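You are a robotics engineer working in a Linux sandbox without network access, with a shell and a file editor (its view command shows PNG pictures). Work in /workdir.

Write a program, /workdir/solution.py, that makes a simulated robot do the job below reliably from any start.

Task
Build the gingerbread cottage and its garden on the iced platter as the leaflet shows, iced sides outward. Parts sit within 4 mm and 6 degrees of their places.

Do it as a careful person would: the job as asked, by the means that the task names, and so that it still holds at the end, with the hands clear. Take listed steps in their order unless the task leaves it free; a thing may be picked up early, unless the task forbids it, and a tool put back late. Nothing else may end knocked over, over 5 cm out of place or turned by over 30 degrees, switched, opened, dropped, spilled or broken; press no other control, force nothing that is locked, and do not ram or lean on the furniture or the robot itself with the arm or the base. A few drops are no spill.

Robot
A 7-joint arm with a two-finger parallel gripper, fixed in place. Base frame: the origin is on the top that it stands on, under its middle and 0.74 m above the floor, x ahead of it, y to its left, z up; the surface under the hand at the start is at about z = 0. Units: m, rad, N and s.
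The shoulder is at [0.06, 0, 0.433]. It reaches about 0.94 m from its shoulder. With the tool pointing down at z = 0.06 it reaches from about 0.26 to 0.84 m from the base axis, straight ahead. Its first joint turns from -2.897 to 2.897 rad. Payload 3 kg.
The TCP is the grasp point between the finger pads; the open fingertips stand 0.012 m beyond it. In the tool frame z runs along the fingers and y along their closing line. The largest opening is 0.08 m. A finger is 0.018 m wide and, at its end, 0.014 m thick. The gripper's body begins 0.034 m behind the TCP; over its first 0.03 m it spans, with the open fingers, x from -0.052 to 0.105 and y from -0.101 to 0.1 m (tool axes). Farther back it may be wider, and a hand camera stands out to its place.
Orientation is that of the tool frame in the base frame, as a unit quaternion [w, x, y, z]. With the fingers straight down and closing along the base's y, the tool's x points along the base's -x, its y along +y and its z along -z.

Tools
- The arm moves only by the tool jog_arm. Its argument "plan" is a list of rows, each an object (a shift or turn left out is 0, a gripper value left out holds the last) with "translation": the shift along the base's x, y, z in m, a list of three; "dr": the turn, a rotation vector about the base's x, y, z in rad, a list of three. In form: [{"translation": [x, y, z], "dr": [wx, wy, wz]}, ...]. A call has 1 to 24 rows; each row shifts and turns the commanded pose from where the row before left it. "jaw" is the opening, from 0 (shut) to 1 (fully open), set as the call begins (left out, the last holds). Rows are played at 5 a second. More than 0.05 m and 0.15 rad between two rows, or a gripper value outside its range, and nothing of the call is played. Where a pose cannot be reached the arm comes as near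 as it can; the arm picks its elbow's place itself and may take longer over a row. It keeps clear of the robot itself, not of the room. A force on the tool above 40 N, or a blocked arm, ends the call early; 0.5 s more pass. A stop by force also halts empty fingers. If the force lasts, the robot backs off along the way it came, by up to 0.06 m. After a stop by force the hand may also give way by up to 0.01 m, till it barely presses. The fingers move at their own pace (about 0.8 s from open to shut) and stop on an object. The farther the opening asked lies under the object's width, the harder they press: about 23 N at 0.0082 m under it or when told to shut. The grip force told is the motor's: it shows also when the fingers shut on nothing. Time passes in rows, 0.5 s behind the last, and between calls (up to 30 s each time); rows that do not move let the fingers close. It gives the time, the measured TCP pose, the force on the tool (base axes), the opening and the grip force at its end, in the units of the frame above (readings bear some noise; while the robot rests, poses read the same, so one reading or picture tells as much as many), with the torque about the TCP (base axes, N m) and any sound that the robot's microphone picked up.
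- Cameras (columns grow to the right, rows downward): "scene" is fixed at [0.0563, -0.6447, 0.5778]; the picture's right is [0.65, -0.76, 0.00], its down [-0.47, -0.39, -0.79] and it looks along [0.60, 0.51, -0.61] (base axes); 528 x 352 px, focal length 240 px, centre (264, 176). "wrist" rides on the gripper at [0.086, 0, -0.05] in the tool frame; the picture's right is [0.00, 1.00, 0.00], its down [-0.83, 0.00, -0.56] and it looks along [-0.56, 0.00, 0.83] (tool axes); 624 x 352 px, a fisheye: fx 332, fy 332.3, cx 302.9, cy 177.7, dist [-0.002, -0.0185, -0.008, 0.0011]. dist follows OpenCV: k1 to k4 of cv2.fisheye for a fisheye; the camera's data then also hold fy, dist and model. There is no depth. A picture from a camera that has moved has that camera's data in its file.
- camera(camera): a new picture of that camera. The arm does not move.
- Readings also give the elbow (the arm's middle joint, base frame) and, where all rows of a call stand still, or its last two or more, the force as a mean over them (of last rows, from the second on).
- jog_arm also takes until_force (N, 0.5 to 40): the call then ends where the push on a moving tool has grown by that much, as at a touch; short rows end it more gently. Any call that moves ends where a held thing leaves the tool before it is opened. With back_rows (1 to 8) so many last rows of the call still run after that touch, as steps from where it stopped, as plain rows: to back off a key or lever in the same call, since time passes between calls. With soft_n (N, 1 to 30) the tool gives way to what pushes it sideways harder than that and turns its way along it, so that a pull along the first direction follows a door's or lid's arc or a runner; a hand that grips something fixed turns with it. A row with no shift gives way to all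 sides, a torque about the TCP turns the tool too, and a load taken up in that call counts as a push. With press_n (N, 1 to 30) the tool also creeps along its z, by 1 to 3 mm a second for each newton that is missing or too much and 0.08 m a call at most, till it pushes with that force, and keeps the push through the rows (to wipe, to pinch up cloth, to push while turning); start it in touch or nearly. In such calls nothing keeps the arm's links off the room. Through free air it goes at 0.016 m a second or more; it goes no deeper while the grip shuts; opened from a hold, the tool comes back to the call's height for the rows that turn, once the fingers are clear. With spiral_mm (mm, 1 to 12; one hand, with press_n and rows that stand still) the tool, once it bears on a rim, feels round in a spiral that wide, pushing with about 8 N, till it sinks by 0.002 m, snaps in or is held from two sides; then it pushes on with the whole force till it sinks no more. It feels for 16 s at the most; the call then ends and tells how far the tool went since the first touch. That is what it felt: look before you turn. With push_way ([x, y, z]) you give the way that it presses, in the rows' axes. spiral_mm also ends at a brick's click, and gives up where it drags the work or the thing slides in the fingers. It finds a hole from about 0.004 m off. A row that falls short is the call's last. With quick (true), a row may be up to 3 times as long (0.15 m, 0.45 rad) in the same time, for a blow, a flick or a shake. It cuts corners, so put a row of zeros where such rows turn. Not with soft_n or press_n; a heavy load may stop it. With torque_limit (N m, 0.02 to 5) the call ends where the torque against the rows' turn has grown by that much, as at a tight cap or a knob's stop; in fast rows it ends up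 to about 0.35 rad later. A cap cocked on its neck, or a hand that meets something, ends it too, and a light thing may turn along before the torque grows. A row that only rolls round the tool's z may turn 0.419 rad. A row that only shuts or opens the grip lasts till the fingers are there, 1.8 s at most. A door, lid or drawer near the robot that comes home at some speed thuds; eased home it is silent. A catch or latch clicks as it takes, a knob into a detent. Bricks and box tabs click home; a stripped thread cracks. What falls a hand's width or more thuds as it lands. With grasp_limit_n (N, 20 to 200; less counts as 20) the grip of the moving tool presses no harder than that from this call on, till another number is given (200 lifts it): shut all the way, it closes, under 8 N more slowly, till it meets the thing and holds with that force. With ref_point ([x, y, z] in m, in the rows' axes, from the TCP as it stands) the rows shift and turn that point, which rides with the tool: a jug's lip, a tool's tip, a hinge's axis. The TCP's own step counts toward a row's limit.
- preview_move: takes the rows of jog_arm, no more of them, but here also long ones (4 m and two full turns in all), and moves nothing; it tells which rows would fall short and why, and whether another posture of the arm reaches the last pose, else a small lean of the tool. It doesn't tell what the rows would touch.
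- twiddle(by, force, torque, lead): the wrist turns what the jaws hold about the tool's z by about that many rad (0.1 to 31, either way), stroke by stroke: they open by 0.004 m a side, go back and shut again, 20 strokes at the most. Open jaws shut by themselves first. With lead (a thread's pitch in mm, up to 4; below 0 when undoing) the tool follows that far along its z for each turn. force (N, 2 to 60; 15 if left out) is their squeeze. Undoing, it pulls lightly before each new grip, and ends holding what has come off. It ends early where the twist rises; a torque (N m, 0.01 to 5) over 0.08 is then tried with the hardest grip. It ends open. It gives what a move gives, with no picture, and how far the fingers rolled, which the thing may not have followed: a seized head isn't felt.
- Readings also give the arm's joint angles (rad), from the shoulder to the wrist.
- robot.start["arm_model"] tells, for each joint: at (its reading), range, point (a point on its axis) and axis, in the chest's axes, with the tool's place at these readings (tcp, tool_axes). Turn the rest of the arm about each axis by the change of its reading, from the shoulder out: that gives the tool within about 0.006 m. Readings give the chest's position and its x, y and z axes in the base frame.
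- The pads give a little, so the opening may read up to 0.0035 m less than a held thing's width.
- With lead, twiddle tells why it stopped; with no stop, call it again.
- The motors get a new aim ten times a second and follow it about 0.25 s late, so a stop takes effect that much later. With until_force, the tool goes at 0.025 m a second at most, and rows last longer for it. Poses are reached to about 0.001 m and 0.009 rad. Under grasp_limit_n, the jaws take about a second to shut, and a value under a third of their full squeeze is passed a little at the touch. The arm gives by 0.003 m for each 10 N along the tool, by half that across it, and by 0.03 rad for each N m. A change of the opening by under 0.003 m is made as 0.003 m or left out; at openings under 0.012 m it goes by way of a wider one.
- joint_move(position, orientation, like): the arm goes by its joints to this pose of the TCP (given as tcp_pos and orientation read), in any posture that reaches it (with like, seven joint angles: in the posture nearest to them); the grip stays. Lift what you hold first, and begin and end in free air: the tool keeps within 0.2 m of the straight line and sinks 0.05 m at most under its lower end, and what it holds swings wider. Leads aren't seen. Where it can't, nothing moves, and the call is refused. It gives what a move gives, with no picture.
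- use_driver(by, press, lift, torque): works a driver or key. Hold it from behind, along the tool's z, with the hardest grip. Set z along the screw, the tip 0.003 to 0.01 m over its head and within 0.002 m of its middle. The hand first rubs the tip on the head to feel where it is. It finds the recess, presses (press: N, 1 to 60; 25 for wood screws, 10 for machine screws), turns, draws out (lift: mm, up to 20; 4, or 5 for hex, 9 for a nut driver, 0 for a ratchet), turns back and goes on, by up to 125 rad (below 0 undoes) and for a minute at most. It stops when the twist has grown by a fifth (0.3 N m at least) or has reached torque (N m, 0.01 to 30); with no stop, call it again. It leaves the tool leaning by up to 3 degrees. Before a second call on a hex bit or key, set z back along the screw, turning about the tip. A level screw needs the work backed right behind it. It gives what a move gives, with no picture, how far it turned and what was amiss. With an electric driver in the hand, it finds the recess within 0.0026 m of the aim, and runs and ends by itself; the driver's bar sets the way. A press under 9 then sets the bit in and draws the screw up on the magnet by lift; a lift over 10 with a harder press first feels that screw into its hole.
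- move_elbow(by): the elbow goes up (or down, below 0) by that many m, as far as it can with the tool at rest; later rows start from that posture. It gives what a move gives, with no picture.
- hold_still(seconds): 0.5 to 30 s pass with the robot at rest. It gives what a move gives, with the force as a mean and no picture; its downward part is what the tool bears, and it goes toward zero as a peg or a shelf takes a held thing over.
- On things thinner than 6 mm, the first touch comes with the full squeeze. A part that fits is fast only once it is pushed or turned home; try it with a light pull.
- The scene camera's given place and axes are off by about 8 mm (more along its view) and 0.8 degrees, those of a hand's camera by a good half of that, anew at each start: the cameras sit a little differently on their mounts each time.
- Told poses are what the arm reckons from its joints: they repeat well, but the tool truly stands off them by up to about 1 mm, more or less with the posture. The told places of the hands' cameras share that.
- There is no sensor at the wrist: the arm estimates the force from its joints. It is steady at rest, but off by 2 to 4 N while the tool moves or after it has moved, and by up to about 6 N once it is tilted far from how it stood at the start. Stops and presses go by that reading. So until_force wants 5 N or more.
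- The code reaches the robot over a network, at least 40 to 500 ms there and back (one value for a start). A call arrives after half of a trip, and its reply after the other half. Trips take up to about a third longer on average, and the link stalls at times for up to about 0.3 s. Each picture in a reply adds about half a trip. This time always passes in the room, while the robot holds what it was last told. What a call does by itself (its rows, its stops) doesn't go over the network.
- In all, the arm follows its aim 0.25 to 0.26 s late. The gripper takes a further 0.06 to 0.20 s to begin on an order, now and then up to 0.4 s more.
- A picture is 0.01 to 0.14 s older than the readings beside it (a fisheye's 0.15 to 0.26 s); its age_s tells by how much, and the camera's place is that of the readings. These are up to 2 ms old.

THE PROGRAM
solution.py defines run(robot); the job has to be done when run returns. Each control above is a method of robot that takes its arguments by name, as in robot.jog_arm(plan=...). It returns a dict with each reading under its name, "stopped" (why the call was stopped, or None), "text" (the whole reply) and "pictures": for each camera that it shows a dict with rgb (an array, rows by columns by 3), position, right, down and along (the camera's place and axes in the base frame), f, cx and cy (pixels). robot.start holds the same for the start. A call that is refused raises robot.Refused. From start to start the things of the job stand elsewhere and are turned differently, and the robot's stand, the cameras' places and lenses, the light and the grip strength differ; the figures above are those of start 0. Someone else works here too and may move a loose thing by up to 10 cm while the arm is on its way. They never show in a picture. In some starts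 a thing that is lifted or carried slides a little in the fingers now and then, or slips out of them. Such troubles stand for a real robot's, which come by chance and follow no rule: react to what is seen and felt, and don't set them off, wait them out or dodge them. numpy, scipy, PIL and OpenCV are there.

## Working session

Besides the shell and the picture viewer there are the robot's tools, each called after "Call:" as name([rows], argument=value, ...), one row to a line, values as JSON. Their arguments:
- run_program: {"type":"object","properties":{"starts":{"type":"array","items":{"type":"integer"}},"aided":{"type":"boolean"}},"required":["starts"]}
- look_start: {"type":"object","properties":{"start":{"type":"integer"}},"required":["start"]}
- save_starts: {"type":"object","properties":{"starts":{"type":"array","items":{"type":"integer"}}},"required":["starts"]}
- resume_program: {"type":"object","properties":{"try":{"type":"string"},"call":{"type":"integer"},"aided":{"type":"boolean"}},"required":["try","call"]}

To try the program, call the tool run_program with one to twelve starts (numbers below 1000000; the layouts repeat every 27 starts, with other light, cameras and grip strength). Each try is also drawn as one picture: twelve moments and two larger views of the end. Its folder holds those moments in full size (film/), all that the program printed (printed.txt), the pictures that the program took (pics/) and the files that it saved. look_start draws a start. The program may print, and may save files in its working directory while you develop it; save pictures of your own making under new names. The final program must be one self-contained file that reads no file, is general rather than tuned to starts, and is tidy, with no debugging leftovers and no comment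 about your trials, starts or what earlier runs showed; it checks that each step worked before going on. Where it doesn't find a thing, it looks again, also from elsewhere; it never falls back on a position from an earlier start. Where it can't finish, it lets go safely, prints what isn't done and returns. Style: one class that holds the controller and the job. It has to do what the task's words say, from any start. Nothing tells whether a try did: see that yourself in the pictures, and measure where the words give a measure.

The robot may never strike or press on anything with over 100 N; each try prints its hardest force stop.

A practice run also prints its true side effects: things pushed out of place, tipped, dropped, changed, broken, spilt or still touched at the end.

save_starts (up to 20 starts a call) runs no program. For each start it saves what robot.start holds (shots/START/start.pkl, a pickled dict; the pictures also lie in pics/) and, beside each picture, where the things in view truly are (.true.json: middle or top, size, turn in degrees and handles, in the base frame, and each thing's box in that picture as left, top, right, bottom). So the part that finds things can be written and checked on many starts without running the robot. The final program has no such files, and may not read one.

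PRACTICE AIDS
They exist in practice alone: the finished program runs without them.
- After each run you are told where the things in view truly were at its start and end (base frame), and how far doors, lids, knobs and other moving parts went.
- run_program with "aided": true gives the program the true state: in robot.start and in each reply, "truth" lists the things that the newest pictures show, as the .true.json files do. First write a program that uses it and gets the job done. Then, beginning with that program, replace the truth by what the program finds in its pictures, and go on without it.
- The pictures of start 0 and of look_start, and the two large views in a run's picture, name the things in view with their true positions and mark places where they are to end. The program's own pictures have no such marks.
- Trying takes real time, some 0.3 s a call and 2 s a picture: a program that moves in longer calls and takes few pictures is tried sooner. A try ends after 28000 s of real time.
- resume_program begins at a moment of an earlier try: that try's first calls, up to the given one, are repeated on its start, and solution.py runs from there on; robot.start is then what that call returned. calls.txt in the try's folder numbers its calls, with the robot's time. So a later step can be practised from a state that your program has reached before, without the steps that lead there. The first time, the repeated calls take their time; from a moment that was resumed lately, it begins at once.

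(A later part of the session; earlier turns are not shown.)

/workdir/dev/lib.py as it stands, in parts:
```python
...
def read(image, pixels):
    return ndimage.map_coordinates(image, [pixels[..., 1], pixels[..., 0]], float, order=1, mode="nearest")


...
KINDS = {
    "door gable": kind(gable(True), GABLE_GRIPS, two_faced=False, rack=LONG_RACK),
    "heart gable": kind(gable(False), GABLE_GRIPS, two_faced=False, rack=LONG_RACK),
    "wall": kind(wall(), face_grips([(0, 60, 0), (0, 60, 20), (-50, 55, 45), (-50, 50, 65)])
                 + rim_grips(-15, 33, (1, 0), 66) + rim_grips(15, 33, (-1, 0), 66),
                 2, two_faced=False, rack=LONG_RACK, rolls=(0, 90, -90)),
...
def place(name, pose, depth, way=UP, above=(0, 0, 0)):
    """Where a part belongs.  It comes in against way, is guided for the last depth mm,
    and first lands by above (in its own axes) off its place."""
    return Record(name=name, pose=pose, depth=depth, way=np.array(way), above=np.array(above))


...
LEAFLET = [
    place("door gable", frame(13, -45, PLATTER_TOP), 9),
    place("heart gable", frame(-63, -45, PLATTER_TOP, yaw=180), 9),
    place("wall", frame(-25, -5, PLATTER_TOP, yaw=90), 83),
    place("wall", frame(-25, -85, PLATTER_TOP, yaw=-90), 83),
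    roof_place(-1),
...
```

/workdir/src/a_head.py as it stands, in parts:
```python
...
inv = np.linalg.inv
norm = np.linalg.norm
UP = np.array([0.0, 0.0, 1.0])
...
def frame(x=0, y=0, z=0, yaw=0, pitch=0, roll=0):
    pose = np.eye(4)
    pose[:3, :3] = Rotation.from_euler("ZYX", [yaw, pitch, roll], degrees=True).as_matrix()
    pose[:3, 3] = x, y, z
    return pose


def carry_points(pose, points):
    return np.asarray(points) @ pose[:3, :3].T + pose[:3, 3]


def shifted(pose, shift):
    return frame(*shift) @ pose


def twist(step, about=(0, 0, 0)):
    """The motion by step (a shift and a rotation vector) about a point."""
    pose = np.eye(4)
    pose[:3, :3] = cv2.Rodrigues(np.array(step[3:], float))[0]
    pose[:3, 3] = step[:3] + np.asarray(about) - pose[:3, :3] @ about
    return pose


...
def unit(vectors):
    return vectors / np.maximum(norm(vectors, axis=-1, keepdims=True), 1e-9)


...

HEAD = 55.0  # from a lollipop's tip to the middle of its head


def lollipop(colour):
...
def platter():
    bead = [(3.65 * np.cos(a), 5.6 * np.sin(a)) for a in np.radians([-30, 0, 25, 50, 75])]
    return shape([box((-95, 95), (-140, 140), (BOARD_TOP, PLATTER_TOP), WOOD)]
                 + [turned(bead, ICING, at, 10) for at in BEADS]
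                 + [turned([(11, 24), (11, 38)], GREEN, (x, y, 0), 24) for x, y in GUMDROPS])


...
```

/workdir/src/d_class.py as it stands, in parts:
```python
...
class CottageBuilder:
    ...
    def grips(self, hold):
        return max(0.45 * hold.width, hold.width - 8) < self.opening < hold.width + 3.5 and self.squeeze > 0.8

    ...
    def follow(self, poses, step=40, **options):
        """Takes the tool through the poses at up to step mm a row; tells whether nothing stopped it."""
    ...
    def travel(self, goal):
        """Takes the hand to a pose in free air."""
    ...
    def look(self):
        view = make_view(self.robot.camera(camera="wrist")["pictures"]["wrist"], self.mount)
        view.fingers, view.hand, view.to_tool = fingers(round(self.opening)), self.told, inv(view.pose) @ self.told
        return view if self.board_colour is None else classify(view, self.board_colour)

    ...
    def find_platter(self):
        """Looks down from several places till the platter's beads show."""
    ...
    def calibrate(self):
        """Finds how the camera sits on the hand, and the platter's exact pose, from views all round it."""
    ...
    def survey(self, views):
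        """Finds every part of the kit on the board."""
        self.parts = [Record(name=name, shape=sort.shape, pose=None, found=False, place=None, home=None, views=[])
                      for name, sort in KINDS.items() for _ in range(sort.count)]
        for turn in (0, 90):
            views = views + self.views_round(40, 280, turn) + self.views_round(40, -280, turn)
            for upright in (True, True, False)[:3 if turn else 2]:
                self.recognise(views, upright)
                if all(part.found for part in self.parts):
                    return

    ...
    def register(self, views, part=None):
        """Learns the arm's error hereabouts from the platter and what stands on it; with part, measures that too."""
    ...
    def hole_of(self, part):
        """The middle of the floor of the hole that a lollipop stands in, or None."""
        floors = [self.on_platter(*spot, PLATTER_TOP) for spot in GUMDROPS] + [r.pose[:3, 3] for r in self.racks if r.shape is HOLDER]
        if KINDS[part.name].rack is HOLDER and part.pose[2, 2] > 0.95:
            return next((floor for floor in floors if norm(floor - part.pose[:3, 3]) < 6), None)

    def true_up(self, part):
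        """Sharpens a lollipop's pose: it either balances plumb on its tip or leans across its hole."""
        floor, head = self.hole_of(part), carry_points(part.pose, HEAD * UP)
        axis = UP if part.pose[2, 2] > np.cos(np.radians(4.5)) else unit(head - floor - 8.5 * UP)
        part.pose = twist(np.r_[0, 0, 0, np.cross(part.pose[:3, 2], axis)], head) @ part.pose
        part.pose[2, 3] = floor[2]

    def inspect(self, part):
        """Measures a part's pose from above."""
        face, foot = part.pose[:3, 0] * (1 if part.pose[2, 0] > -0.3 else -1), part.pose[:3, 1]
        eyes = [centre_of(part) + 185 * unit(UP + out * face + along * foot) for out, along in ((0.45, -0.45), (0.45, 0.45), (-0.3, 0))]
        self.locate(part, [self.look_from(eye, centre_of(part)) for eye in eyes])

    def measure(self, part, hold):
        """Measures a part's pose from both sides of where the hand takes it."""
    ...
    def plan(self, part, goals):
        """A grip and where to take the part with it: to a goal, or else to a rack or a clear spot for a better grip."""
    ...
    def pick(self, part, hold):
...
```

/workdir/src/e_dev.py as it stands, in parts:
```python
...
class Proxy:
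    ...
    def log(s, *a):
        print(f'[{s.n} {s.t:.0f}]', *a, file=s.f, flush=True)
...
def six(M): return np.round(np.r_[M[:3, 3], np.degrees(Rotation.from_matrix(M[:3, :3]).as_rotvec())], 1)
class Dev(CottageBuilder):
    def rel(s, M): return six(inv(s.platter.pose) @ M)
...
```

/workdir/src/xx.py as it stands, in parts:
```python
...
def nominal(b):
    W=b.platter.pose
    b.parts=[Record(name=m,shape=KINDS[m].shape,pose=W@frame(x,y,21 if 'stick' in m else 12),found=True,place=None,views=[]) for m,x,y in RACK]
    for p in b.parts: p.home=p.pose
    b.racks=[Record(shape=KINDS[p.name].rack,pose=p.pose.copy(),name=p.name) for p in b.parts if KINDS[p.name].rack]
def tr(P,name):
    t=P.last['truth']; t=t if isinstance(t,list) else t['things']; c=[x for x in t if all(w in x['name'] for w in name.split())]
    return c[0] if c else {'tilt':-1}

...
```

Call:
run_program(starts=[112,122,108,115,130], aided=true)

```text
start 112: the program ran to its end; ended at 196 s after 125 calls; force stops 0; side effects: none; picture: runs/033_start112/film.png
truly, at the start (base frame, m): gingerbread door gable middle [0.293, -0.294, 0.071], turned 45.0 degrees; gingerbread heart gable middle [0.237, -0.237, 0.071], turned 45.0 degrees; gingerbread wall middle [0.675, 0.081, 0.045], turned 45.0 degrees; gingerbread wall middle [0.732, 0.025, 0.045], turned 45.0 degrees; gingerbread roof middle [0.353, -0.354, 0.053], turned 45.0 degrees; gingerbread roof middle [0.41, -0.41, 0.053], turned 45.0 degrees; striped candy stick middle [0.615, -0.212, 0.027], turned 134.0 degrees; forked gingerbread tree middle [0.587, 0.113, 0.056], turned 45.0 degrees; arched gingerbread tree middle [0.661, 0.187, 0.056], turned 45.0 degrees; gingerbread fence middle [0.76, -0.06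, 0.031], turned 45.0 degrees; gingerbread fence middle [0.834, 0.014, 0.031], turned 45.0 degrees; yellow flower lollipop middle [0.753, 0.159, 0.046], turned 45.0 degrees; pink flower lollipop middle [0.81, 0.102, 0.046], turned 45.0 degrees; iced platter middle [0.498, -0.096, 0.025], turned 45.0 degrees; green pastry board middle [0.527, -0.124, 0.014], turned 45.0 degrees; gingerbread cottage leaflet middle [0.333, 0.111, 0.133], turned 45.0 degrees
truly, at the end (base frame, m): gingerbread door gable middle [0.293, -0.294, 0.071], turned 45.0 degrees; gingerbread heart gable middle [0.237, -0.237, 0.071], turned 45.0 degrees; gingerbread wall middle [0.675, 0.081, 0.045], turned 45.0 degrees; gingerbread wall middle [0.732, 0.025, 0.045], turned 45.0 degrees; gingerbread roof middle [0.353, -0.354, 0.053], turned 45.0 degrees; gingerbread roof middle [0.41, -0.41, 0.053], turned 45.0 degrees; striped candy stick middle [0.615, -0.212, 0.027], turned 134.0 degrees; forked gingerbread tree middle [0.587, 0.113, 0.056], turned 45.0 degrees; arched gingerbread tree middle [0.661, 0.187, 0.056], turned 45.0 degrees; gingerbread fence middle [0.76, -0.06, 0.031], turned 45.0 degrees; gingerbread fence middle [0.834, 0.014, 0.031], turned 45.0 degrees; yellow flower lollipop middle [0.609, -0.156, 0.016], turned 137.0 degrees; pink flower lollipop middle [0.81, 0.102, 0.046], turned 45.0 degrees; green pastry board middle [0.527, -0.124, 0.014], turned 45.0 degrees; iced platter middle [0.499, -0.096, 0.025], turned 45.0 degrees; gingerbread cottage leaflet middle [0.333, 0.111, 0.133], turned 45.0 degrees

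start 122: the program ran to its end; ended at 1522 s after 903 calls; force stops 0; side effects: none; picture: runs/033_start122/film.png
truly, at the start (base frame, m): gingerbread door gable middle [0.515, -0.05, 0.071], turned 90.0 degrees; gingerbread heart gable middle [0.435, -0.05, 0.071], turned 90.0 degrees; gingerbread wall middle [0.52, 0.485, 0.045], turned 90.0 degrees; gingerbread wall middle [0.6, 0.485, 0.045], turned 90.0 degrees; gingerbread roof middle [0.6, -0.05, 0.053], turned 90.0 degrees; gingerbread roof middle [0.68, -0.05, 0.053], turned 90.0 degrees; striped candy stick middle [0.685, 0.235, 0.027], turned 179.0 degrees; forked gingerbread tree middle [0.435, 0.445, 0.056], turned 90.0 degrees; arched gingerbread tree middle [0.435, 0.55, 0.056], turned 90.0 degrees; gingerbread fence middle [0.68, 0.445, 0.031], turned 90.0 degrees; gingerbread fence middle [0.68, 0.55, 0.031], turned 90.0 degrees; yellow flower lollipop middle [0.52, 0.595, 0.046], turned 90.0 degrees; pink flower lollipop middle [0.6, 0.595, 0.046], turned 90.0 degrees; gingerbread cottage leaflet middle [0.248, 0.228, 0.133], turned 93.0 degrees; yellow t-shirt middle [0.042, 0.395, 0.032], its own corners (two of the hem, then the upper outer ends) [[0.102, 0.398, 0.002], [0.049, 0.392, 0.001], [0.008, 0.496, 0.001], [0.092, 0.317, 0.001]], the middle of its top edge [-0.041, 0.404, 0.003], 19% lying open; iced platter middle [0.52, 0.235, 0.025], turned 90.0 degrees
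truly, at the end (base frame, m): gingerbread door gable middle [0.515, -0.05, 0.071], turned 90.0 degrees; gingerbread heart gable middle [0.435, -0.05, 0.071], turned 90.0 degrees; gingerbread wall middle [0.52, 0.485, 0.045], turned 90.0 degrees; gingerbread wall middle [0.6, 0.485, 0.045], turned 90.0 degrees; gingerbread roof middle [0.6, -0.05, 0.053], turned 90.0 degrees; gingerbread roof middle [0.68, -0.05, 0.053], turned 90.0 degrees; striped candy stick middle [0.685, 0.235, 0.027], turned 180.0 degrees; forked gingerbread tree middle [0.435, 0.445, 0.056], turned 90.0 degrees; arched gingerbread tree middle [0.435, 0.55, 0.056], turned 90.0 degrees; gingerbread fence middle [0.68, 0.445, 0.031], turned 90.0 degrees; gingerbread fence middle [0.68, 0.55, 0.031], turned 90.0 degrees; yellow flower lollipop middle [0.563, 0.351, 0.058], turned 90.0 degrees; green pastry board middle [0.56, 0.235, 0.014], turned 90.0 degrees; iced platter middle [0.522, 0.234, 0.025], turned 89.0 degrees; gingerbread cottage leaflet middle [0.248, 0.228, 0.133], turned 93.0 degrees

start 108: the program ran to its end; ended at 1491 s after 879 calls; force stops 0; side effects: none; picture: runs/033_start108/film.png
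truly, at the start (base frame, m): gingerbread door gable middle [0.515, -0.05, 0.071], turned 90.0 degrees; gingerbread heart gable middle [0.435, -0.05, 0.071], turned 90.0 degrees; gingerbread wall middle [0.52, 0.485, 0.045], turned 90.0 degrees; gingerbread wall middle [0.6, 0.485, 0.045], turned 90.0 degrees; gingerbread roof middle [0.6, -0.05, 0.053], turned 90.0 degrees; gingerbread roof middle [0.68, -0.05, 0.053], turned 90.0 degrees; striped candy stick middle [0.685, 0.235, 0.027], turned 179.0 degrees; forked gingerbread tree middle [0.435, 0.445, 0.056], turned 90.0 degrees; arched gingerbread tree middle [0.435, 0.55, 0.056], turned 90.0 degrees; gingerbread fence middle [0.68, 0.445, 0.031], turned 90.0 degrees; gingerbread fence middle [0.68, 0.55, 0.031], turned 90.0 degrees; yellow flower lollipop middle [0.52, 0.595, 0.046], turned 90.0 degrees; pink flower lollipop middle [0.6, 0.595, 0.046], turned 90.0 degrees; gingerbread cottage leaflet middle [0.251, 0.218, 0.133], turned 85.0 degrees; iced platter middle [0.52, 0.235, 0.025], turned 90.0 degrees; green pastry board middle [0.56, 0.235, 0.014], turned 90.0 degrees
truly, at the end (base frame, m): gingerbread door gable middle [0.515, -0.05, 0.071], turned 90.0 degrees; gingerbread heart gable middle [0.435, -0.05, 0.071], turned 90.0 degrees; gingerbread wall middle [0.52, 0.485, 0.045], turned 90.0 degrees; gingerbread wall middle [0.6, 0.485, 0.045], turned 90.0 degrees; gingerbread roof middle [0.6, -0.05, 0.053], turned 90.0 degrees; gingerbread roof middle [0.68, -0.05, 0.053], turned 90.0 degrees; striped candy stick middle [0.685, 0.235, 0.027], turned 180.0 degrees; forked gingerbread tree middle [0.435, 0.445, 0.056], turned 90.0 degrees; arched gingerbread tree middle [0.435, 0.55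, 0.056], turned 90.0 degrees; gingerbread fence middle [0.68, 0.445, 0.031], turned 90.0 degrees; gingerbread fence middle [0.68, 0.55, 0.031], turned 90.0 degrees; yellow flower lollipop middle [0.561, 0.35, 0.058], turned 90.0 degrees; green pastry board middle [0.56, 0.235, 0.014], turned 90.0 degrees; iced platter middle [0.52, 0.232, 0.025], turned 90.0 degrees; gingerbread cottage leaflet middle [0.251, 0.218, 0.133], turned 85.0 degrees

start 115: the program ran to its end; ended at 1494 s after 954 calls; force stops 0; side effects: none; picture: runs/033_start115/film.png
truly, at the start (base frame, m): gingerbread door gable middle [0.415, 0.05, 0.071], turned 90.0 degrees; gingerbread heart gable middle [0.335, 0.05, 0.071], turned 90.0 degrees; gingerbread wall middle [0.42, 0.585, 0.045], turned 90.0 degrees; gingerbread wall middle [0.5, 0.585, 0.045], turned 90.0 degrees; gingerbread roof middle [0.5, 0.05, 0.053], turned 90.0 degrees; gingerbread roof middle [0.58, 0.05, 0.053], turned 90.0 degrees; striped candy stick middle [0.585, 0.335, 0.027], turned 179.0 degrees; forked gingerbread tree middle [0.335, 0.545, 0.056], turned 90.0 degrees; arched gingerbread tree middle [0.335, 0.65, 0.056], turned 90.0 degrees; gingerbread fence middle [0.58, 0.545, 0.031], turned 90.0 degrees; gingerbread fence middle [0.58, 0.65, 0.031], turned 90.0 degrees; yellow flower lollipop middle [0.42, 0.695, 0.046], turned 90.0 degrees; pink flower lollipop middle [0.5, 0.695, 0.046], turned 90.0 degrees; gingerbread cottage leaflet middle [0.145, 0.401, 0.133], turned 87.0 degrees; iced platter middle [0.42, 0.335, 0.025], turned 90.0 degrees; green pastry board middle [0.46, 0.335, 0.014], turned 90.0 degrees
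truly, at the end (base frame, m): gingerbread door gable middle [0.415, 0.05, 0.071], turned 90.0 degrees; gingerbread heart gable middle [0.335, 0.05, 0.071], turned 90.0 degrees; gingerbread wall middle [0.42, 0.585, 0.045], turned 90.0 degrees; gingerbread wall middle [0.5, 0.585, 0.045], turned 90.0 degrees; gingerbread roof middle [0.5, 0.05, 0.053], turned 90.0 degrees; gingerbread roof middle [0.58, 0.05, 0.053], turned 90.0 degrees; striped candy stick middle [0.585, 0.335, 0.027], turned 180.0 degrees; forked gingerbread tree middle [0.335, 0.545, 0.056], turned 90.0 degrees; arched gingerbread tree middle [0.335, 0.65, 0.056], turned 90.0 degrees; gingerbread fence middle [0.58, 0.545, 0.031], turned 90.0 degrees; gingerbread fence middle [0.58, 0.65, 0.031], turned 90.0 degrees; yellow flower lollipop middle [0.454, 0.446, 0.058], turned 90.0 degrees; iced platter middle [0.418, 0.331, 0.025], turned 90.0 degrees; green pastry board middle [0.46, 0.335, 0.014], turned 90.0 degrees; gingerbread cottage leaflet middle [0.145, 0.401, 0.133], turned 87.0 degrees

start 130: the program ran to its end; ended at 331 s after 197 calls; force stops 0; side effects: none; picture: runs/033_start130/film.png
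truly, at the start (base frame, m): gingerbread door gable middle [0.465, -0.05, 0.071], turned 90.0 degrees; gingerbread heart gable middle [0.385, -0.05, 0.071], turned 90.0 degrees; gingerbread wall middle [0.47, 0.485, 0.045], turned 90.0 degrees; gingerbread wall middle [0.55, 0.485, 0.045], turned 90.0 degrees; gingerbread roof middle [0.55, -0.05, 0.053], turned 90.0 degrees; gingerbread roof middle [0.63, -0.05, 0.053], turned 90.0 degrees; striped candy stick middle [0.635, 0.235, 0.027], turned 179.0 degrees; forked gingerbread tree middle [0.385, 0.445, 0.056], turned 90.0 degrees; arched gingerbread tree middle [0.385, 0.55, 0.056], turned 90.0 degrees; gingerbread fence middle [0.63, 0.445, 0.031], turned 90.0 degrees; gingerbread fence middle [0.63, 0.55, 0.031], turned 90.0 degrees; yellow flower lollipop middle [0.47, 0.595, 0.046], turned 90.0 degrees; pink flower lollipop middle [0.55, 0.595, 0.046], turned 90.0 degrees; iced platter middle [0.47, 0.235, 0.025], turned 90.0 degrees; green pastry board middle [0.51, 0.235, 0.014], turned 90.0 degrees; gingerbread cottage leaflet middle [0.222, 0.249, 0.133], turned 92.0 degrees
truly, at the end (base frame, m): gingerbread door gable middle [0.465, -0.05, 0.071], turned 90.0 degrees; gingerbread heart gable middle [0.385, -0.05, 0.071], turned 90.0 degrees; gingerbread wall middle [0.47, 0.485, 0.045], turned 90.0 degrees; gingerbread wall middle [0.55, 0.485, 0.045], turned 90.0 degrees; gingerbread roof middle [0.55, -0.05, 0.053], turned 90.0 degrees; gingerbread roof middle [0.63, -0.05, 0.053], turned 90.0 degrees; striped candy stick middle [0.635, 0.235, 0.027], turned 179.0 degrees; forked gingerbread tree middle [0.385, 0.445, 0.056], turned 90.0 degrees; arched gingerbread tree middle [0.385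, 0.55, 0.056], turned 90.0 degrees; gingerbread fence middle [0.63, 0.445, 0.031], turned 90.0 degrees; yellow flower lollipop middle [0.548, 0.384, 0.015], turned 71.0 degrees; green pastry board middle [0.51, 0.235, 0.014], turned 90.0 degrees; iced platter middle [0.47, 0.235, 0.025], turned 90.0 degrees; gingerbread cottage leaflet middle [0.222, 0.249, 0.133], turned 92.0 degrees
```

```bash
cd /workdir; for s in 112 122 108 115 130; do echo == $s; grep -h "TRIAL\|TROUBLE\|STOP" runs/033_start$s/log.txt | cut -d' ' -f4- | sed 's/, /,/g' | cut -c1-150; done
```

```text
== 112
36 F 0.0 0.0 | 1.5 2.8 0 2 | 0.4 -0.0 1.9 -0.0 | 0.7 0.3 -0.1 -0.0 0.1 | 7.0 10.0 | (0,2,1) (0,1,2) (0,1,2) (0,1,2)
63 F 0.0 0.0 | 1.5 1.5 0 1 | 0.4 -0.2 2.1 0.0 | 0.3 0.5 -0.1 0.0 -0.0 | 7.0 8.2 | (0,0,2) (10,0,6) (10,0,6) (10,0,6)
86 R -10.1 0.2 | 1.5 1.5 -1.1 3 | -0.0 -1.0 1.6 0.1 | 0.3 -1.1 -0.2 -0.1 -0.1 | 7.0 8.0 | (1,1,-1) (4,1,-2) (4,1,-2) (4,1,-2)
jog_arm stopped in row 4: the force on the tool changed by as much as was asked; the commanded pose now lies on the row's line,as far alo [0.5,0.0,0.9
114 F 0.0 0.0 | 0.3 1.5 0 0 | 0.3 0.3 13.9 -0.1 | 2.2 1.2 9.0 0.4 -0.3 | 7.0 8.0 | (4,3,4) (90,61,-39) (90,61,-39) (90,61,-39)
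Stuck('the yellow lollipop is not where it was')
== 122
39 F -0.0 0.0 | 0.8 1.5 0 1 | -0.4 0.3 1.4 -0.0 | 0.6 0.5 -0.3 0.1 -0.1 | 6.5 9.0 | (0,0,1) (0,-1,1) (0,0,1) (0,0,1)
62 F -0.0 0.0 | 0.3 1.5 0 2 | -0.0 0.1 1.4 0.1 | -0.0 0.0 -0.1 0.1 -0.0 | 6.3 8.4 | (0,-1,0) (11,-1,5) (11,-1,5) (11,-1,5)
86 R -11.2 0.3 | 0.3 1.5 -1.1 3 | 0.3 -0.7 1.2 0.1 | 0.3 -1.0 0.4 0.1 -0.2 | 6.1 8.0 | (1,-1,-1) (2,0,-2) (13,5,-2) (13,5,-2)
114 R 5.1 12.1 | 0.8 1.5 1.6 3 | -0.1 1.5 1.5 -0.3 | 0.3 2.2 -0.1 -0.1 -0.2 | 5.9 7.8 | (0,0,2) (0,0,2) (0,0,2) (0,0,2)
142 F -0.0 0.0 | 0.8 1.5 0 0 | 0.1 0.2 1.9 -0.0 | 0.2 0.3 -0.2 -0.0 -0.1 | 5.9 7.8 | (0,0,0) (0,0,0) (0,0,0) (0,0,0)
164 F -0.0 0.0 | 0.3 1.5 0 1 | 0.4 -0.2 1.4 0.0 | 0.7 -0.0 -0.2 0.0 -0.0 | 5.9 7.8 | (0,0,1) (0,1,1) (1,0,1) (1,0,1)
187 F -0.0 0.0 | 0.8 1.5 0 0 | 0.1 0.0 1.3 0.1 | 0.0 0.1 -0.5 0.1 -0.0 | 5.9 7.8 | (0,0,1) (11,0,6) (11,0,6) (11,0,6)
209 R -9.8 -1.0 | 0.3 1.5 1.1 3 | 0.0 0.6 1.5 -0.4 | 0.6 0.6 -0.1 -0.0 -0.2 | 5.9 7.8 | (0,0,1) (0,0,1) (0,0,1) (0,0,1)
237 F -0.0 0.0 | 0.8 1.5 0 0 | 0.2 0.1 2.2 -0.0 | -0.0 -0.0 -0.5 0.2 0.1 | 5.9 7.8 | (0,0,-1) (11,0,5) (11,0,5) (11,0,5)
259 R -12.0 0.5 | 1.5 2.8 -1.1 3 | -0.4 -1.0 1.5 -0.1 | 0.0 -1.2 -0.6 -0.2 0.4 | 5.9 9.7 | (2,0,-1) (10,1,-4) (10,1,-4) (10,1,-4)
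287 R 9.5 1.6 | 0.3 1.5 1.6 3 | -0.0 1.2 1.4 -0.1 | -0.3 1.4 0.5 -0.1 -0.1 | 5.9 7.8 | (1,0,2) (0,0,1) (0,0,1) (0,0,1)
315 F -0.0 0.0 | 1.5 2.8 0 0 | -0.3 -0.1 2.1 -0.0 | 0.1 -0.1 -0.2 -0.0 -0.1 | 5.9 9.7 | (0,0,0) (0,0,0) (0,0,0) (0,0,0)
337 F -0.0 0.0 | 0.3 1.5 0 3 | -0.0 0.1 1.2 -0.2 | -0.2 0.2 0.0 0.2 0.0 | 5.9 7.8 | (0,0,0) (11,0,6) (11,0,6) (11,0,6)
363 R -11.3 0.3 | 0.8 1.5 1.1 2 | -0.3 1.3 1.4 0.1 | -0.3 1.5 -0.6 0.3 0.2 | 5.9 7.8 | (1,0,2) (11,0,-4) (11,0,-4) (11,0,-4)
389 R 10.2 -0.5 | 1.5 2.8 1.1 3 | 0.5 1.0 1.8 0.1 | 0.0 1.5 0.0 0.1 0.0 | 5.9 9.7 | (2,1,3) (2,1,3) (2,1,3) (2,1,3)
417 F -0.0 0.0 | 0.8 2.8 0 3 | -0.2 -0.0 1.8 0.0 | -0.1 -0.2 -0.1 -0.1 -0.0 | 5.9 9.7 | (1,1,0) (2,0,0) (12,-4,3) (12,-4,3)
442 R -8.2 -10.0 | 0.3 1.5 1.6 3 | 0.2 1.3 1.2 -0.1 | -0.2 1.8 0.3 0.2 0.0 | 5.9 7.8 | (0,1,1) (0,1,1) (11,-3,-3) (11,-3,-3)
470 R 6.3 -9.8 | 1.5 2.8 1.6 3 | -0.1 1.1 1.3 -0.3 | -0.2 1.5 -0.9 0.1 0.1 | 5.7 9.2 | (0,1,2) (2,0,0) (11,-3,-3) (11,-3,-3)
498 R 6.2 -10.0 | 0.8 2.8 0.0 0 | -0.2 0.2 2.2 0.1 | 0.4 -0.1 -0.4 -0.3 0.1 | 5.7 9.5 | (0,2,0) (2,3,1) (12,6,3) (12,6,3)
520 R -7.8 10.3 | 1.5 1.5 1.6 2 | -0.1 1.3 1.2 0.1 | -0.3 1.5 -0.6 -0.2 -0.1 | 5.7 7.3 | (1,1,1) (0,1,2) (0,1,2) (0,1,2)
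546 F -0.0 0.0 | 1.5 1.5 0 3 | 0.0 0.1 1.7 0.1 | 0.2 -0.1 -0.6 -0.0 0.1 | 5.7 7.3 | (0,2,0) (11,2,6) (11,2,6) (11,2,6)
571 R -11.8 0.7 | 0.8 2.8 0.0 0 | -0.4 -0.0 1.9 -0.1 | 0.2 -0.5 -1.0 -0.0 -0.2 | 5.7 9.5 | (1,2,0) (2,1,0) (12,-3,-3) (12,-3,-3)
593 R 5.9 -10.4 | 1.5 2.8 0.0 0 | 0.2 -0.2 1.7 0.1 | 0.3 -0.4 -0.7 -0.3 -0.0 | 5.7 9.5 | (0,2,0) (1,3,0) (1,3,0) (1,3,0)
615 F -0.0 0.0 | 1.5 1.5 0 3 | -0.0 -0.4 1.5 0.0 | 0.8 -0.1 0.1 -0.2 -0.1 | 5.7 7.3 | (1,2,0) (0,2,0) (0,2,0) (0,2,0)
641 F -0.0 0.0 | 0.8 1.5 0 0 | -0.1 0.1 1.4 0.0 | -0.1 -0.0 -0.4 0.0 0.0 | 5.7 7.3 | (0,1,0) (0,2,0) (0,2,0) (0,2,0)
663 F -0.0 0.0 | 0.8 2.8 0 1 | 0.4 -0.1 1.2 0.1 | -0.0 0.0 -0.5 -0.1 0.3 | 5.7 9.5 | (0,2,0) (11,2,5) (11,2,5) (11,2,5)
686 R -9.6 0.4 | 1.5 2.8 1.1 3 | 0.0 1.8 1.8 0.1 | 0.4 1.2 -0.6 0.1 -0.1 | 5.7 9.5 | (1,2,2) (10,2,-3) (10,2,-3) (10,2,-3)
714 R 9.6 0.9 | 0.3 2.8 -1.1 3 | -0.2 -1.2 1.7 -0.0 | 0.1 -1.4 -0.3 -0.2 0.0 | 5.7 9.5 | (1,2,0) (0,2,0) (0,2,0) (0,2,0)
742 F -0.0 0.0 | 0.8 2.8 0 3 | -0.2 0.1 1.7 -0.1 | -0.4 0.1 -0.8 -0.1 0.1 | 5.7 9.5 | (0,2,0) (2,1,0) (2,1,0) (2,1,0)
767 F -0.0 0.0 | 0.3 1.5 0 0 | -0.3 0.1 1.9 -0.0 | -0.0 0.5 -0.0 -0.0 -0.2 | 5.7 7.3 | (1,2,2) (11,2,-4) (11,2,-4) (11,2,-4)
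789 R 10.3 -0.8 | 1.5 1.5 -1.6 3 | -0.0 -2.0 1.7 0.2 | 0.5 -1.9 -0.1 -0.1 0.1 | 5.7 7.3 | (0,3,-1) (0,2,-1) (0,2,-1) (0,2,-1)
817 F -0.0 0.0 | 0.8 1.5 0 0 | 0.2 -0.2 1.5 0.1 | 0.1 0.2 -0.3 0.2 0.1 | 5.7 7.3 | (1,3,0) (11,3,-5) (11,3,-5) (11,3,-5)
839 R 10.6 -0.4 | 0.3 2.8 0.0 3 | 0.4 0.5 1.1 0.1 | 0.1 -0.2 -0.6 -0.0 -0.1 | 5.7 9.5 | (0,3,-1) (2,4,-2) (12,8,-3) (12,8,-3)
865 R 6.0 10.1 | 0.3 2.8 0.0 0 | 0.1 -0.2 1.7 -0.1 | -0.1 0.1 0.1 0.1 0.1 | 5.7 9.5 | (1,3,-1) (10,3,-5) (10,3,-5) (10,3,-5)
887 R 9.8 0.6 | 1.5 2.8 -1.6 3 | -0.0 -1.3 1.6 0.0 | -0.0 -1.3 -0.4 -0.2 0.0 | 5.7 9.5 | (0,3,-2) (2,2,-2) (2,2,-2) (2,2,-2)
== 108
38 F 0.0 0.0 | 0.8 1.5 0 0 | 0.1 -0.3 2.8 0.1 | 0.3 -0.2 -0.1 0.1 -0.1 | 7.0 7.9 | (0,1,-1) (1,1,-1) (11,5,3) (11,5,3)
60 R -6.7 8.9 | 0.3 1.5 1.1 1 | -0.3 0.8 2.0 -0.1 | -0.3 0.9 -0.2 0.0 0.0 | 7.0 7.9 | (0,1,1) (0,1,1) (0,1,1) (0,1,1)
85 F 0.0 0.0 | 1.5 1.5 0 0 | -0.0 -0.2 2.6 0.0 | 0.2 0.1 -0.5 0.0 -0.1 | 7.0 7.9 | (0,2,1) (0,1,0) (11,5,2) (11,5,2)
107 R -4.5 9.8 | 1.5 2.8 0.0 3 | -0.1 -0.4 1.5 -0.3 | 0.7 -0.0 -0.6 -0.2 0.0 | 6.8 9.7 | (0,2,1) (10,1,-5) (10,1,-5) (10,1,-5)
133 R 10.4 -0.7 | 0.8 2.8 -1.6 3 | -0.2 -1.4 1.3 0.1 | 0.1 -1.4 -0.2 0.1 -0.0 | 6.8 9.7 | (1,2,-1) (0,2,-2) (0,2,-2) (0,2,-2)
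160 F 0.0 0.0 | 1.5 1.5 0 0 | -0.0 -0.2 3.6 0.1 | 0.7 0.2 3.5 0.1 -0.0 | 6.5 8.8 | (1,2,0) (0,1,0) (11,6,-4) (11,6,-4)
182 R 6.5 9.4 | 1.5 1.5 1.6 3 | 0.2 1.0 1.5 -0.2 | 0.2 1.4 -0.1 0.1 -0.3 | 6.8 7.7 | (0,2,0) (10,2,-6) (10,2,-6) (10,2,-6)
210 R 11.0 0.0 | 0.8 1.5 -1.1 3 | 0.3 -1.5 1.7 0.2 | 0.2 -1.7 -0.2 -0.1 0.0 | 6.8 7.7 | (2,2,-3) (10,2,2) (10,2,2) (10,2,2)
238 R -10.2 0.1 | 0.8 1.5 0.0 0 | -0.1 -0.1 1.7 0.1 | 0.2 0.3 -0.0 0.1 0.1 | 6.8 7.7 | (1,2,-3) (0,2,-2) (11,6,-6) (11,6,-6)
260 R 7.4 8.6 | 0.8 2.8 -1.6 2 | -0.3 -1.3 1.7 0.1 | -0.0 -2.0 -0.4 0.0 0.1 | 6.8 9.7 | (1,3,-4) (0,3,-4) (0,3,-4) (0,3,-4)
286 F 0.0 0.0 | 1.5 2.8 0 2 | 0.1 -0.2 1.0 -0.1 | 0.2 -0.2 -0.6 -0.1 -0.0 | 6.8 9.7 | (0,3,-2) (0,3,-3) (0,3,-3) (0,3,-3)
310 F 0.0 0.0 | 1.5 2.8 0 3 | 0.3 0.5 2.7 0.3 | 0.8 0.5 2.6 -0.0 -0.2 | 6.3 8.8 | (1,3,-2) (0,2,-3) (11,6,-7) (11,6,-7)
336 R 7.8 8.2 | 0.3 2.8 1.6 3 | 0.3 1.8 1.3 0.1 | 0.4 1.8 0.2 0.1 -0.1 | 6.8 9.7 | (1,3,-2) (3,3,-1) (3,3,-1) (3,3,-1)
364 F 0.0 0.0 | 0.8 1.5 0 2 | -0.2 0.1 1.7 -0.0 | -0.2 -0.1 -0.5 -0.0 -0.1 | 6.8 7.6 | (2,3,-3) (10,3,1) (10,3,1) (10,3,1)
388 R -9.5 0.5 | 0.8 2.8 1.6 3 | -0.7 1.7 1.4 -0.0 | -0.0 1.8 0.1 -0.0 -0.3 | 6.8 9.5 | (1,3,-2) (0,3,-2) (0,3,-2) (0,3,-2)
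416 F 0.0 0.0 | 0.8 2.8 0 3 | -0.2 0.2 1.3 0.1 | -0.2 0.3 -0.2 0.1 0.4 | 6.8 9.5 | (1,2,-2) (10,2,-8) (10,2,-8) (10,2,-8)
441 R 10.7 -0.6 | 1.5 2.8 1.1 1 | -0.2 0.8 1.5 0.0 | 0.1 0.6 -0.9 -0.2 0.0 | 6.8 9.5 | (3,2,-2) (2,2,-2) (2,2,-2) (2,2,-2)
466 F 0.0 0.0 | 0.3 1.5 0 3 | 0.5 -0.3 1.2 0.0 | -0.3 -0.3 -0.4 0.0 -0.0 | 6.8 7.6 | (2,3,-3) (10,3,1) (10,3,1) (10,3,1)
492 R -9.4 -0.1 | 0.3 1.5 1.6 3 | 0.2 1.3 1.1 0.1 | 0.0 1.9 0.4 0.1 -0.0 | 6.8 7.6 | (0,3,-2) (10,3,-8) (10,3,-8) (10,3,-8)
520 R 10.9 0.2 | 1.5 2.8 0.0 3 | -0.1 -0.0 1.2 0.3 | 0.2 -0.0 -0.7 -0.1 -0.0 | 6.8 9.5 | (2,3,-2) (10,2,1) (10,2,1) (10,2,1)
546 R -9.4 -0.5 | 0.8 2.8 1.1 3 | 0.1 0.8 1.4 -0.1 | 0.1 1.0 0.1 0.0 -0.0 | 6.8 9.5 | (0,2,-3) (10,2,-9) (10,2,-9) (10,2,-9)
573 R 11.4 0.3 | 0.8 1.5 -1.1 2 | 0.3 -0.8 1.7 0.0 | -0.2 -0.8 -1.4 -0.0 0.2 | 6.8 7.6 | (1,2,-4) (2,2,-6) (11,-2,-2) (11,-2,-2)
599 R -5.4 -9.1 | 0.3 2.8 -1.6 3 | 0.2 -1.2 1.6 0.1 | 0.2 -1.6 -0.3 0.0 -0.1 | 6.8 9.5 | (0,2,-5) (1,3,-6) (1,3,-6) (1,3,-6)
627 F 0.0 0.0 | 1.5 2.8 0 1 | 0.1 -0.3 0.7 -0.1 | 0.3 -0.2 0.2 -0.1 0.0 | 6.8 9.5 | (0,2,-4) (0,2,-4) (0,2,-4) (0,2,-4)
650 F 0.0 0.0 | 0.3 1.5 0 0 | -0.1 0.1 1.8 0.0 | 0.0 0.0 0.3 0.0 0.1 | 6.8 7.6 | (0,3,-4) (10,2,-9) (10,2,-9) (10,2,-9)
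672 R 11.1 0.1 | 0.3 1.5 1.6 3 | 0.1 1.3 1.8 -0.2 | -0.2 2.1 -0.1 0.2 0.3 | 6.8 7.6 | (2,2,-2) (10,2,1) (10,2,1) (10,2,1)
700 R -10.0 0.3 | 0.3 2.8 -1.1 3 | -0.2 -0.7 2.3 -0.0 | 0.2 -0.7 2.3 -0.0 0.1 | 6.8 8.8 | (0,2,-4) (0,2,-4) (0,2,-4) (0,2,-4)
728 F 0.0 0.0 | 1.5 2.8 0 0 | -0.0 0.3 2.0 0.1 | 0.5 0.3 -0.1 0.1 -0.1 | 6.8 9.5 | (0,2,-3) (0,2,-3) (0,2,-3) (0,2,-3)
750 F 0.0 0.0 | 0.8 1.5 0 0 | 0.1 -0.2 1.9 0.1 | 0.2 -0.3 -0.3 0.1 0.0 | 6.8 7.6 | (0,2,-3) (0,2,-3) (0,3,-3) (0,3,-3)
772 F 0.0 0.0 | 0.8 2.8 0 1 | -0.2 -0.2 1.8 -0.0 | 0.2 -0.0 0.1 -0.0 -0.2 | 6.8 9.5 | (0,2,-3) (0,2,-3) (0,2,-3) (0,2,-3)
795 F 0.0 0.0 | 0.8 2.8 0 0 | -0.3 0.2 2.1 -0.0 | -0.3 0.1 -0.5 -0.0 0.1 | 6.8 9.5 | (0,2,-3) (0,2,-3) (0,2,-3) (0,2,-3)
817 F 0.0 0.0 | 1.5 2.8 0 0 | -0.4 0.2 1.5 0.0 | -0.1 0.1 0.1 -0.1 0.0 | 6.8 9.5 | (0,2,-2) (0,2,-2) (0,2,-2) (0,2,-2)
839 F 0.0 0.0 | 1.5 2.8 0 1 | -0.2 0.3 1.0 -0.0 | -0.0 0.3 -0.4 -0.0 0.0 | 6.8 9.5 | (0,2,-2) (10,2,-8) (10,2,-8) (10,2,-8)
862 R 10.7 0.7 | 0.3 1.5 -1.1 3 | 0.0 -1.4 1.5 -0.2 | 0.1 -1.5 -0.5 -0.1 0.4 | 6.8 7.6 | (1,2,-3) (0,2,-3) (0,2,-3) (0,2,-3)
== 115
39 F -0.0 0.0 | 0.3 2.8 0 2 | -0.4 -0.0 1.3 0.0 | 0.1 -0.3 0.6 0.0 -0.1 | 6.5 9.0 | (0,0,-1) (0,0,-1) (0,0,-1) (0,0,-1)
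63 F -0.0 0.0 | 0.3 1.5 0 0 | -0.3 -0.2 2.6 -0.0 | -0.3 -0.2 0.4 0.2 0.0 | 6.5 7.1 | (1,0,1) (1,0,2) (2,0,3) (2,0,3)
85 F -0.0 0.0 | 1.5 2.8 0 3 | 0.0 -0.2 1.6 0.2 | 0.2 -0.4 0.2 -0.0 0.1 | 6.5 9.0 | (0,0,-1) (0,0,-1) (0,0,-1) (0,0,-1)
111 F -0.0 0.0 | 1.5 1.5 0 3 | 0.1 0.0 0.9 -0.1 | 0.1 0.3 -0.3 0.0 -0.1 | 6.5 8.8 | (1,0,1) (0,0,2) (0,0,2) (0,0,2)
136 F -0.0 0.0 | 0.8 2.8 0 0 | 0.2 -0.1 1.4 0.1 | 0.2 0.2 0.3 0.1 0.0 | 6.5 9.0 | (0,0,-1) (0,0,-1) (0,0,-1) (0,0,-1)
158 F -0.0 0.0 | 0.8 2.8 0 3 | 0.1 0.4 1.0 0.0 | 0.3 -1.1 0.2 0.1 -0.1 | 6.1 8.0 | (0,0,0) (11,0,6) (11,0,6) (11,0,6)
184 R -11.1 -0.2 | 0.3 1.5 0.0 3 | -0.4 0.0 1.6 -0.1 | -0.1 0.0 0.2 -0.1 0.0 | 6.1 8.2 | (1,0,1) (11,0,-4) (11,0,-4) (11,0,-4)
210 R 10.4 -0.9 | 0.3 2.8 -1.6 3 | 0.1 -1.5 1.6 -0.1 | 0.0 -1.8 0.4 -0.0 -0.0 | 6.1 8.2 | (0,0,-1) (0,0,-1) (0,0,-1) (0,0,-1)
237 F -0.0 0.0 | 1.5 2.8 0 2 | 0.1 0.1 1.2 0.1 | 0.4 0.3 0.2 0.0 -0.1 | 6.1 8.2 | (0,0,-1) (11,0,4) (11,0,4) (11,0,4)
261 R -11.4 0.5 | 1.5 1.5 0.0 3 | 0.0 0.2 1.5 0.2 | 0.5 -0.1 -0.9 0.1 -0.0 | 6.1 8.2 | (3,0,-2) (11,0,-6) (11,0,-6) (11,0,-6)
289 R 10.4 -0.7 | 0.3 1.5 1.6 3 | -0.2 1.3 1.9 -0.0 | 0.0 1.1 -0.1 -0.1 -0.1 | 6.1 8.0 | (0,0,0) (0,0,0) (11,0,-6) (11,0,-6)
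317 R 10.4 -0.2 | 0.3 2.8 -1.6 3 | 0.2 -1.3 0.7 0.3 | -0.2 -1.4 -0.1 0.1 0.1 | 6.1 8.0 | (1,0,-3) (11,0,3) (11,0,3) (11,0,3)
347 R -11.2 -0.5 | 1.5 1.5 1.1 3 | 0.4 0.3 1.8 0.1 | -0.6 0.9 -2.5 -0.2 -0.0 | 5.7 8.0 | (2,-1,-1) (11,0,3) (11,0,3) (11,0,3)
375 R -11.7 -0.8 | 1.5 1.5 0.0 2 | 0.2 0.3 1.1 0.0 | 0.2 0.5 -0.1 0.0 -0.1 | 6.1 8.0 | (1,0,-2) (11,0,-7) (11,0,-7) (11,0,-7)
402 R 10.6 -0.8 | 0.3 2.8 -1.6 2 | 0.3 -1.4 2.0 0.1 | 0.0 -1.8 -0.6 0.1 -0.2 | 6.1 10.1 | (1,0,-3) (10,-1,2) (10,-1,2) (10,-1,2)
428 R -10.7 -1.9 | 1.5 1.5 0.0 3 | 0.1 -0.9 1.4 0.0 | 0.5 -0.3 -0.2 0.2 0.1 | 6.1 8.0 | (1,0,-4) (11,0,-8) (11,0,-8) (11,0,-8)
454 R 10.4 -0.1 | 0.3 1.5 0.0 3 | -0.3 0.1 1.4 0.2 | -0.3 -0.3 -0.4 0.0 0.1 | 6.1 8.0 | (0,0,-3) (1,-1,-3) (1,-1,-3) (1,-1,-3)
480 F -0.0 0.0 | 0.8 1.5 0 0 | -0.3 0.2 2.4 -0.0 | -0.3 0.4 -0.6 -0.0 -0.2 | 6.1 8.0 | (0,0,-2) (0,0,-2) (0,0,-2) (0,0,-2)
502 F -0.0 0.0 | 0.3 1.5 0 0 | 0.0 -0.2 2.0 0.0 | -0.1 -0.0 0.1 0.1 -0.0 | 5.9 7.8 | (1,0,-4) (0,0,-4) (0,0,-4) (0,0,-4)
524 F -0.0 0.0 | 0.3 2.8 0 1 | 0.2 0.3 1.4 -0.0 | 0.5 -0.0 -0.0 -0.0 -0.3 | 5.9 9.7 | (1,0,-2) (1,1,-2) (1,1,-2) (1,1,-2)
547 F -0.0 0.0 | 1.5 1.5 0 0 | 0.2 0.2 1.8 -0.1 | 0.4 0.5 -0.1 -0.1 -0.1 | 5.9 7.1 | (0,0,-4) (0,0,-4) (0,0,-4) (0,0,-4)
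569 F -0.0 0.0 | 0.8 2.8 0 0 | -0.3 0.2 2.4 0.1 | -0.1 0.5 -0.5 0.1 0.1 | 5.7 9.5 | (0,0,-1) (2,1,-2) (12,5,-6) (12,5,-6)
591 R 6.0 9.4 | 0.3 2.8 -1.6 3 | 0.4 -1.5 1.5 0.2 | 0.3 -1.7 0.1 0.1 -0.4 | 5.7 9.5 | (1,0,-4) (2,0,-4) (2,0,-4) (2,0,-4)
jog_arm stopped in row 6: the force on the tool changed by as much as was asked; the commanded pose now lies on the row's line,as far alo [-0.6,-0.7,0
619 F -0.0 0.0 | 0.8 1.5 0 3 | -0.3 0.3 1.3 0.0 | -0.5 0.4 -0.1 0.1 -0.1 | 5.7 6.7 | (2,-1,-4) (11,-1,-9) (11,-1,-9) (11,-1,-9)
645 R 10.5 -1.1 | 1.5 1.5 0.0 0 | 0.2 0.3 1.8 0.1 | -0.1 0.3 -0.6 0.1 0.2 | 5.7 7.1 | (0,0,-4) (1,-1,-3) (0,-1,-3) (0,-1,-3)
667 F -0.0 0.0 | 0.3 1.5 0 3 | -0.8 -0.3 1.2 -0.0 | -0.1 -0.4 -0.4 -0.0 0.3 | 5.7 7.1 | (0,0,-3) (0,0,-3) (12,4,0) (12,4,0)
695 R -9.0 10.6 | 0.3 2.8 -1.6 2 | 0.1 -1.3 2.1 0.1 | 0.1 -1.5 -0.1 0.1 -0.0 | 5.7 9.0 | (2,0,-5) (2,-1,-5) (16,-7,-3) (16,-7,-3)
721 R -0.0 -16.5 | 0.8 1.5 0.0 3 | 0.0 -0.1 2.2 0.2 | -0.2 0.2 -1.0 0.2 -0.1 | 5.7 6.3 | (0,-1,-3) (11,-1,2) (11,-1,2) (11,-1,2)
747 R -12.4 -0.8 | 0.8 1.5 1.1 3 | -0.2 0.8 1.4 -0.3 | 0.3 1.0 -1.2 0.2 -0.2 | 5.7 6.3 | (1,0,-3) (0,0,-2) (12,-5,-6) (12,-5,-6)
775 R 6.7 -10.6 | 1.5 2.8 1.1 3 | -0.3 1.7 1.7 0.2 | -0.6 1.4 -0.5 0.2 0.1 | 5.7 9.0 | (1,-1,-1) (11,-1,-7) (11,-1,-7) (11,-1,-7)
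803 R 10.1 -1.0 | 0.3 2.8 0.0 0 | -0.2 -0.1 2.2 -0.1 | 0.0 -0.1 -0.5 -0.2 -0.0 | 5.7 9.0 | (5,-1,-1) (11,-2,2) (11,-2,2) (11,-2,2)
825 R -11.5 -0.8 | 0.3 2.8 1.1 3 | 0.1 0.9 1.5 -0.2 | -0.3 1.3 -0.3 -0.0 0.0 | 5.7 9.0 | (1,-2,-2) (2,-1,-1) (15,5,-6) (15,5,-6)
855 R 4.2 13.6 | 0.3 2.8 0.0 3 | 0.4 -0.3 1.1 -0.0 | -0.4 -0.4 -0.1 -0.1 0.1 | 5.5 9.0 | (1,-1,-3) (11,-2,-8) (11,-2,-8) (11,-2,-8)
880 R 9.6 -2.4 | 1.5 2.8 -1.6 3 | 0.0 -1.7 1.9 -0.3 | -0.1 -1.9 -0.3 -0.2 -0.2 | 5.7 9.0 | (0,-1,-4) (11,-1,2) (11,-1,2) (11,-1,2)
911 R -12.3 -0.1 | 0.8 2.8 1.6 3 | 0.4 1.1 1.6 -0.2 | -0.3 1.4 -0.4 -0.0 -0.1 | 5.5 9.0 | (1,-2,-2) (1,-1,-2) (12,-6,-6) (12,-6,-6)
939 R 6.0 -10.7 | 0.8 2.8 1.1 2 | 0.0 0.9 1.2 -0.0 | 0.1 0.8 -0.4 0.1 -0.2 | 5.5 9.0 | (1,-2,-1) (2,-3,-3) (12,-6,-6) (12,-6,-6)
== 130
35 F 0.0 0.0 | 1.5 2.8 0 0 | 0.1 -0.2 1.5 0.0 | 0.1 0.3 -0.1 0.0 -0.0 | 6.7 9.4 | (0,0,1) (10,0,6) (10,0,6) (10,0,6)
60 R -10.2 0.8 | 0.3 1.5 1.1 3 | -0.5 0.8 1.7 -0.1 | -0.8 1.2 0.1 -0.0 0.2 | 6.4 8.8 | (1,0,2) (0,0,2) (0,0,2) (0,0,2)
88 F 0.0 0.0 | 0.3 2.8 0 0 | -0.0 0.1 2.0 0.1 | 0.0 0.2 -0.4 -0.0 -0.2 | 6.3 8.7 | (0,0,1) (1,0,0) (12,4,-2) (12,4,-2)
110 R 6.4 9.3 | 1.5 2.8 1.6 3 | 0.1 1.1 1.4 0.2 | 0.2 1.4 -0.1 0.1 0.1 | 6.3 8.7 | (1,0,2) (0,0,2) (0,0,2) (0,0,2)
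138 F 0.0 0.0 | 0.3 2.8 0 0 | 0.1 0.2 2.5 -0.1 | -0.2 0.1 0.6 -0.1 -0.0 | 6.0 8.0 | (1,0,0) (0,0,0) (0,0,0) (0,0,0)
160 F 0.0 0.0 | 1.5 1.5 0 0 | 0.2 -0.3 2.2 -0.1 | -0.0 0.2 -0.7 -0.1 -0.1 | 6.0 8.1 | (1,0,1) (3,1,3) (3,1,3) (3,1,3)
jog_arm stopped in row 6: the force on the tool changed by as much as was asked; the commanded pose now lies on the row's line,as far alo [-0.6,1.4,0.
182 F 0.0 0.0 | 1.5 1.5 0 3 | -0.2 -0.4 0.8 -0.1 | 0.1 0.0 -0.4 0.1 -0.0 | 6.0 8.1 | (6,0,0) (90,18,75) (90,18,75) (90,18,75)
Stuck('the yellow lollipop is not where it was')
```

```bash
cd /workdir; python3 - <<'EOF'
s=open('src/d_class.py').read()
a=s.index('    def true_up(self'); b=s.index('    def inspect(self')
s=s[:a]+'''    def true_up(self, part):
        """Sharpens a lollipop's pose: it balances plumb till it is touched, and then rests against its hole's rim."""
        floor, head = self.hole_of(part), carry_points(part.pose, HEAD * UP)
        off = (head - floor) * (1, 1, 0)
        plumb = part.grip is None and part.pose[2, 2] > np.cos(np.radians(4.5))
        axis = UP if plumb else unit(head - floor - RIM * UP - unit(off) * min(norm(off), PLAY))
        part.pose = twist(np.r_[0, 0, 0, np.cross(part.pose[:3, 2], axis)], head) @ part.pose
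        part.pose[2, 3] = floor[2]

'''+s[b:]
s=s.replace("place=None, home=None, views=[])","place=None, home=None, grip=None, views=[])")
open('src/d_class.py','w').write(s)
s=open('src/a_head.py').read()
s=s.replace('''HEAD = 55.0  # from a lollipop's tip to the middle of its head
''','''HEAD = 55.0  # from a lollipop's tip to the middle of its head
RIM, PLAY = 12.0, 0.7  # how high its hole holds it, and how much wider that is than its stick
''')
open('src/a_head.py','w').write(s)
s=open('src/x0.py').read()
s=s.replace("place=None,views","place=None,grip=None,views")
open('src/x0.py','w').write(s)
s=open('dev/rp.py').read()
s=s.replace("place=None,views","place=None,grip=None,views")
open('dev/rp.py','w').write(s)
EOF
cat > src/x9.py <<'EOF'

def run(robot):
    np.set_printoptions(suppress=True, linewidth=200); P = Proxy(robot); b = Dev(P)
    b.find_platter(); b.calibrate(); nominal(b); rng=np.random.default_rng(int(abs(b.mount[0,3])*1e4)); t0=time.time()
    for k in ('yellow lollipop','pink lollipop'): KINDS[k].grips=KINDS[k].grips[:2]
    fails=0; k=11; n=0; W=b.platter.pose; spot=0
    def T():
        t=tr(P,part.name); return t['tilt']
    while time.time()-t0<1500 and fails<5 and P.n<1250:
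        part=b.parts[k]
        try:
            if not part.found:
                t=tr(P,part.name); h=G@frame(z=8); z=unit(np.array(t['centre'])*1000-h[:3,3])
                if t['tilt']>25 or z[2]<.9: break
                x=unit(np.cross(h[:3,1],z)); h[:3,:3]=np.array([x,np.cross(z,x),z]).T; part.pose=h@frame(z=-8); part.found=True
            target=LEAFLET[11+spot]; G=W@target.pose
            goals=[place(part.name,G@frame(yaw=y),14) for y in (0,180)]
            hold,goal=b.plan(part,goals); b.measure(part,hold); lean=b.rel(part.pose)[3:5]; b.pick(part,hold); o0=b.opening; n+=1
            press=float(rng.choice([.6,1.3])); cage=float(rng.choice([1.5,2.8,20])); th=float(rng.choice([1.5,2.5,3.5])); pre=float(rng.choice([.4,1.])); s=rng.choice([-1,1])
            tool=lambda h: shifted(goal.pose,UP*h)@inv(part.in_hand)
            rest=lambda h: shifted(goal.pose@frame(0,s*(PLAY+pre),RIM,roll=-s*th)@frame(z=-RIM),UP*h)@inv(part.in_hand)
            b.travel(tool(25)); i=P.n+1; b.register([b.look()]); b.follow([tool(17)],5); b.follow([tool(2)],2,until_force=10)
            b.follow([rest(1.5)],1); b.follow([rest(-press)],1); e=six(inv(rest(0)@part.in_hand)@b.tool@part.in_hand); r=[T()]
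            b.held=None; b.follow([],jaw=(o0+cage)/80); b.follow([]); r.append(T())
            b.follow([],jaw=26/80); part.pose=b.tool@part.in_hand; b.follow([b.tool@frame(z=-35)],8); r.append(T())
            try: b.measure(part,hold)
            finally:
                m=np.degrees(np.arccos(part.pose[2,2])).round(1); r.append(T())
                if 0<T()<7 and rng.random()<.4:
                    for _ in range(6): P.hold_still(seconds=30)
                    r.append(T())
                P.log('TRIAL',th,pre,press,cage,'|',*e[:3],'|',round(o0,1),'|',*r,'|',m,*(b.rel(part.pose)[3:5]*[-s,1]).round())
            part.views=[]
        except (Stuck,Dropped) as e:
            P.log('TROUBLE',repr(e)); fails+=1
            if b.held: break
EOF
cat src/x0.py src/x9.py > src/xx.py; sh src/mk.sh e_dev.py xx.py
```

```text
(no output)
```

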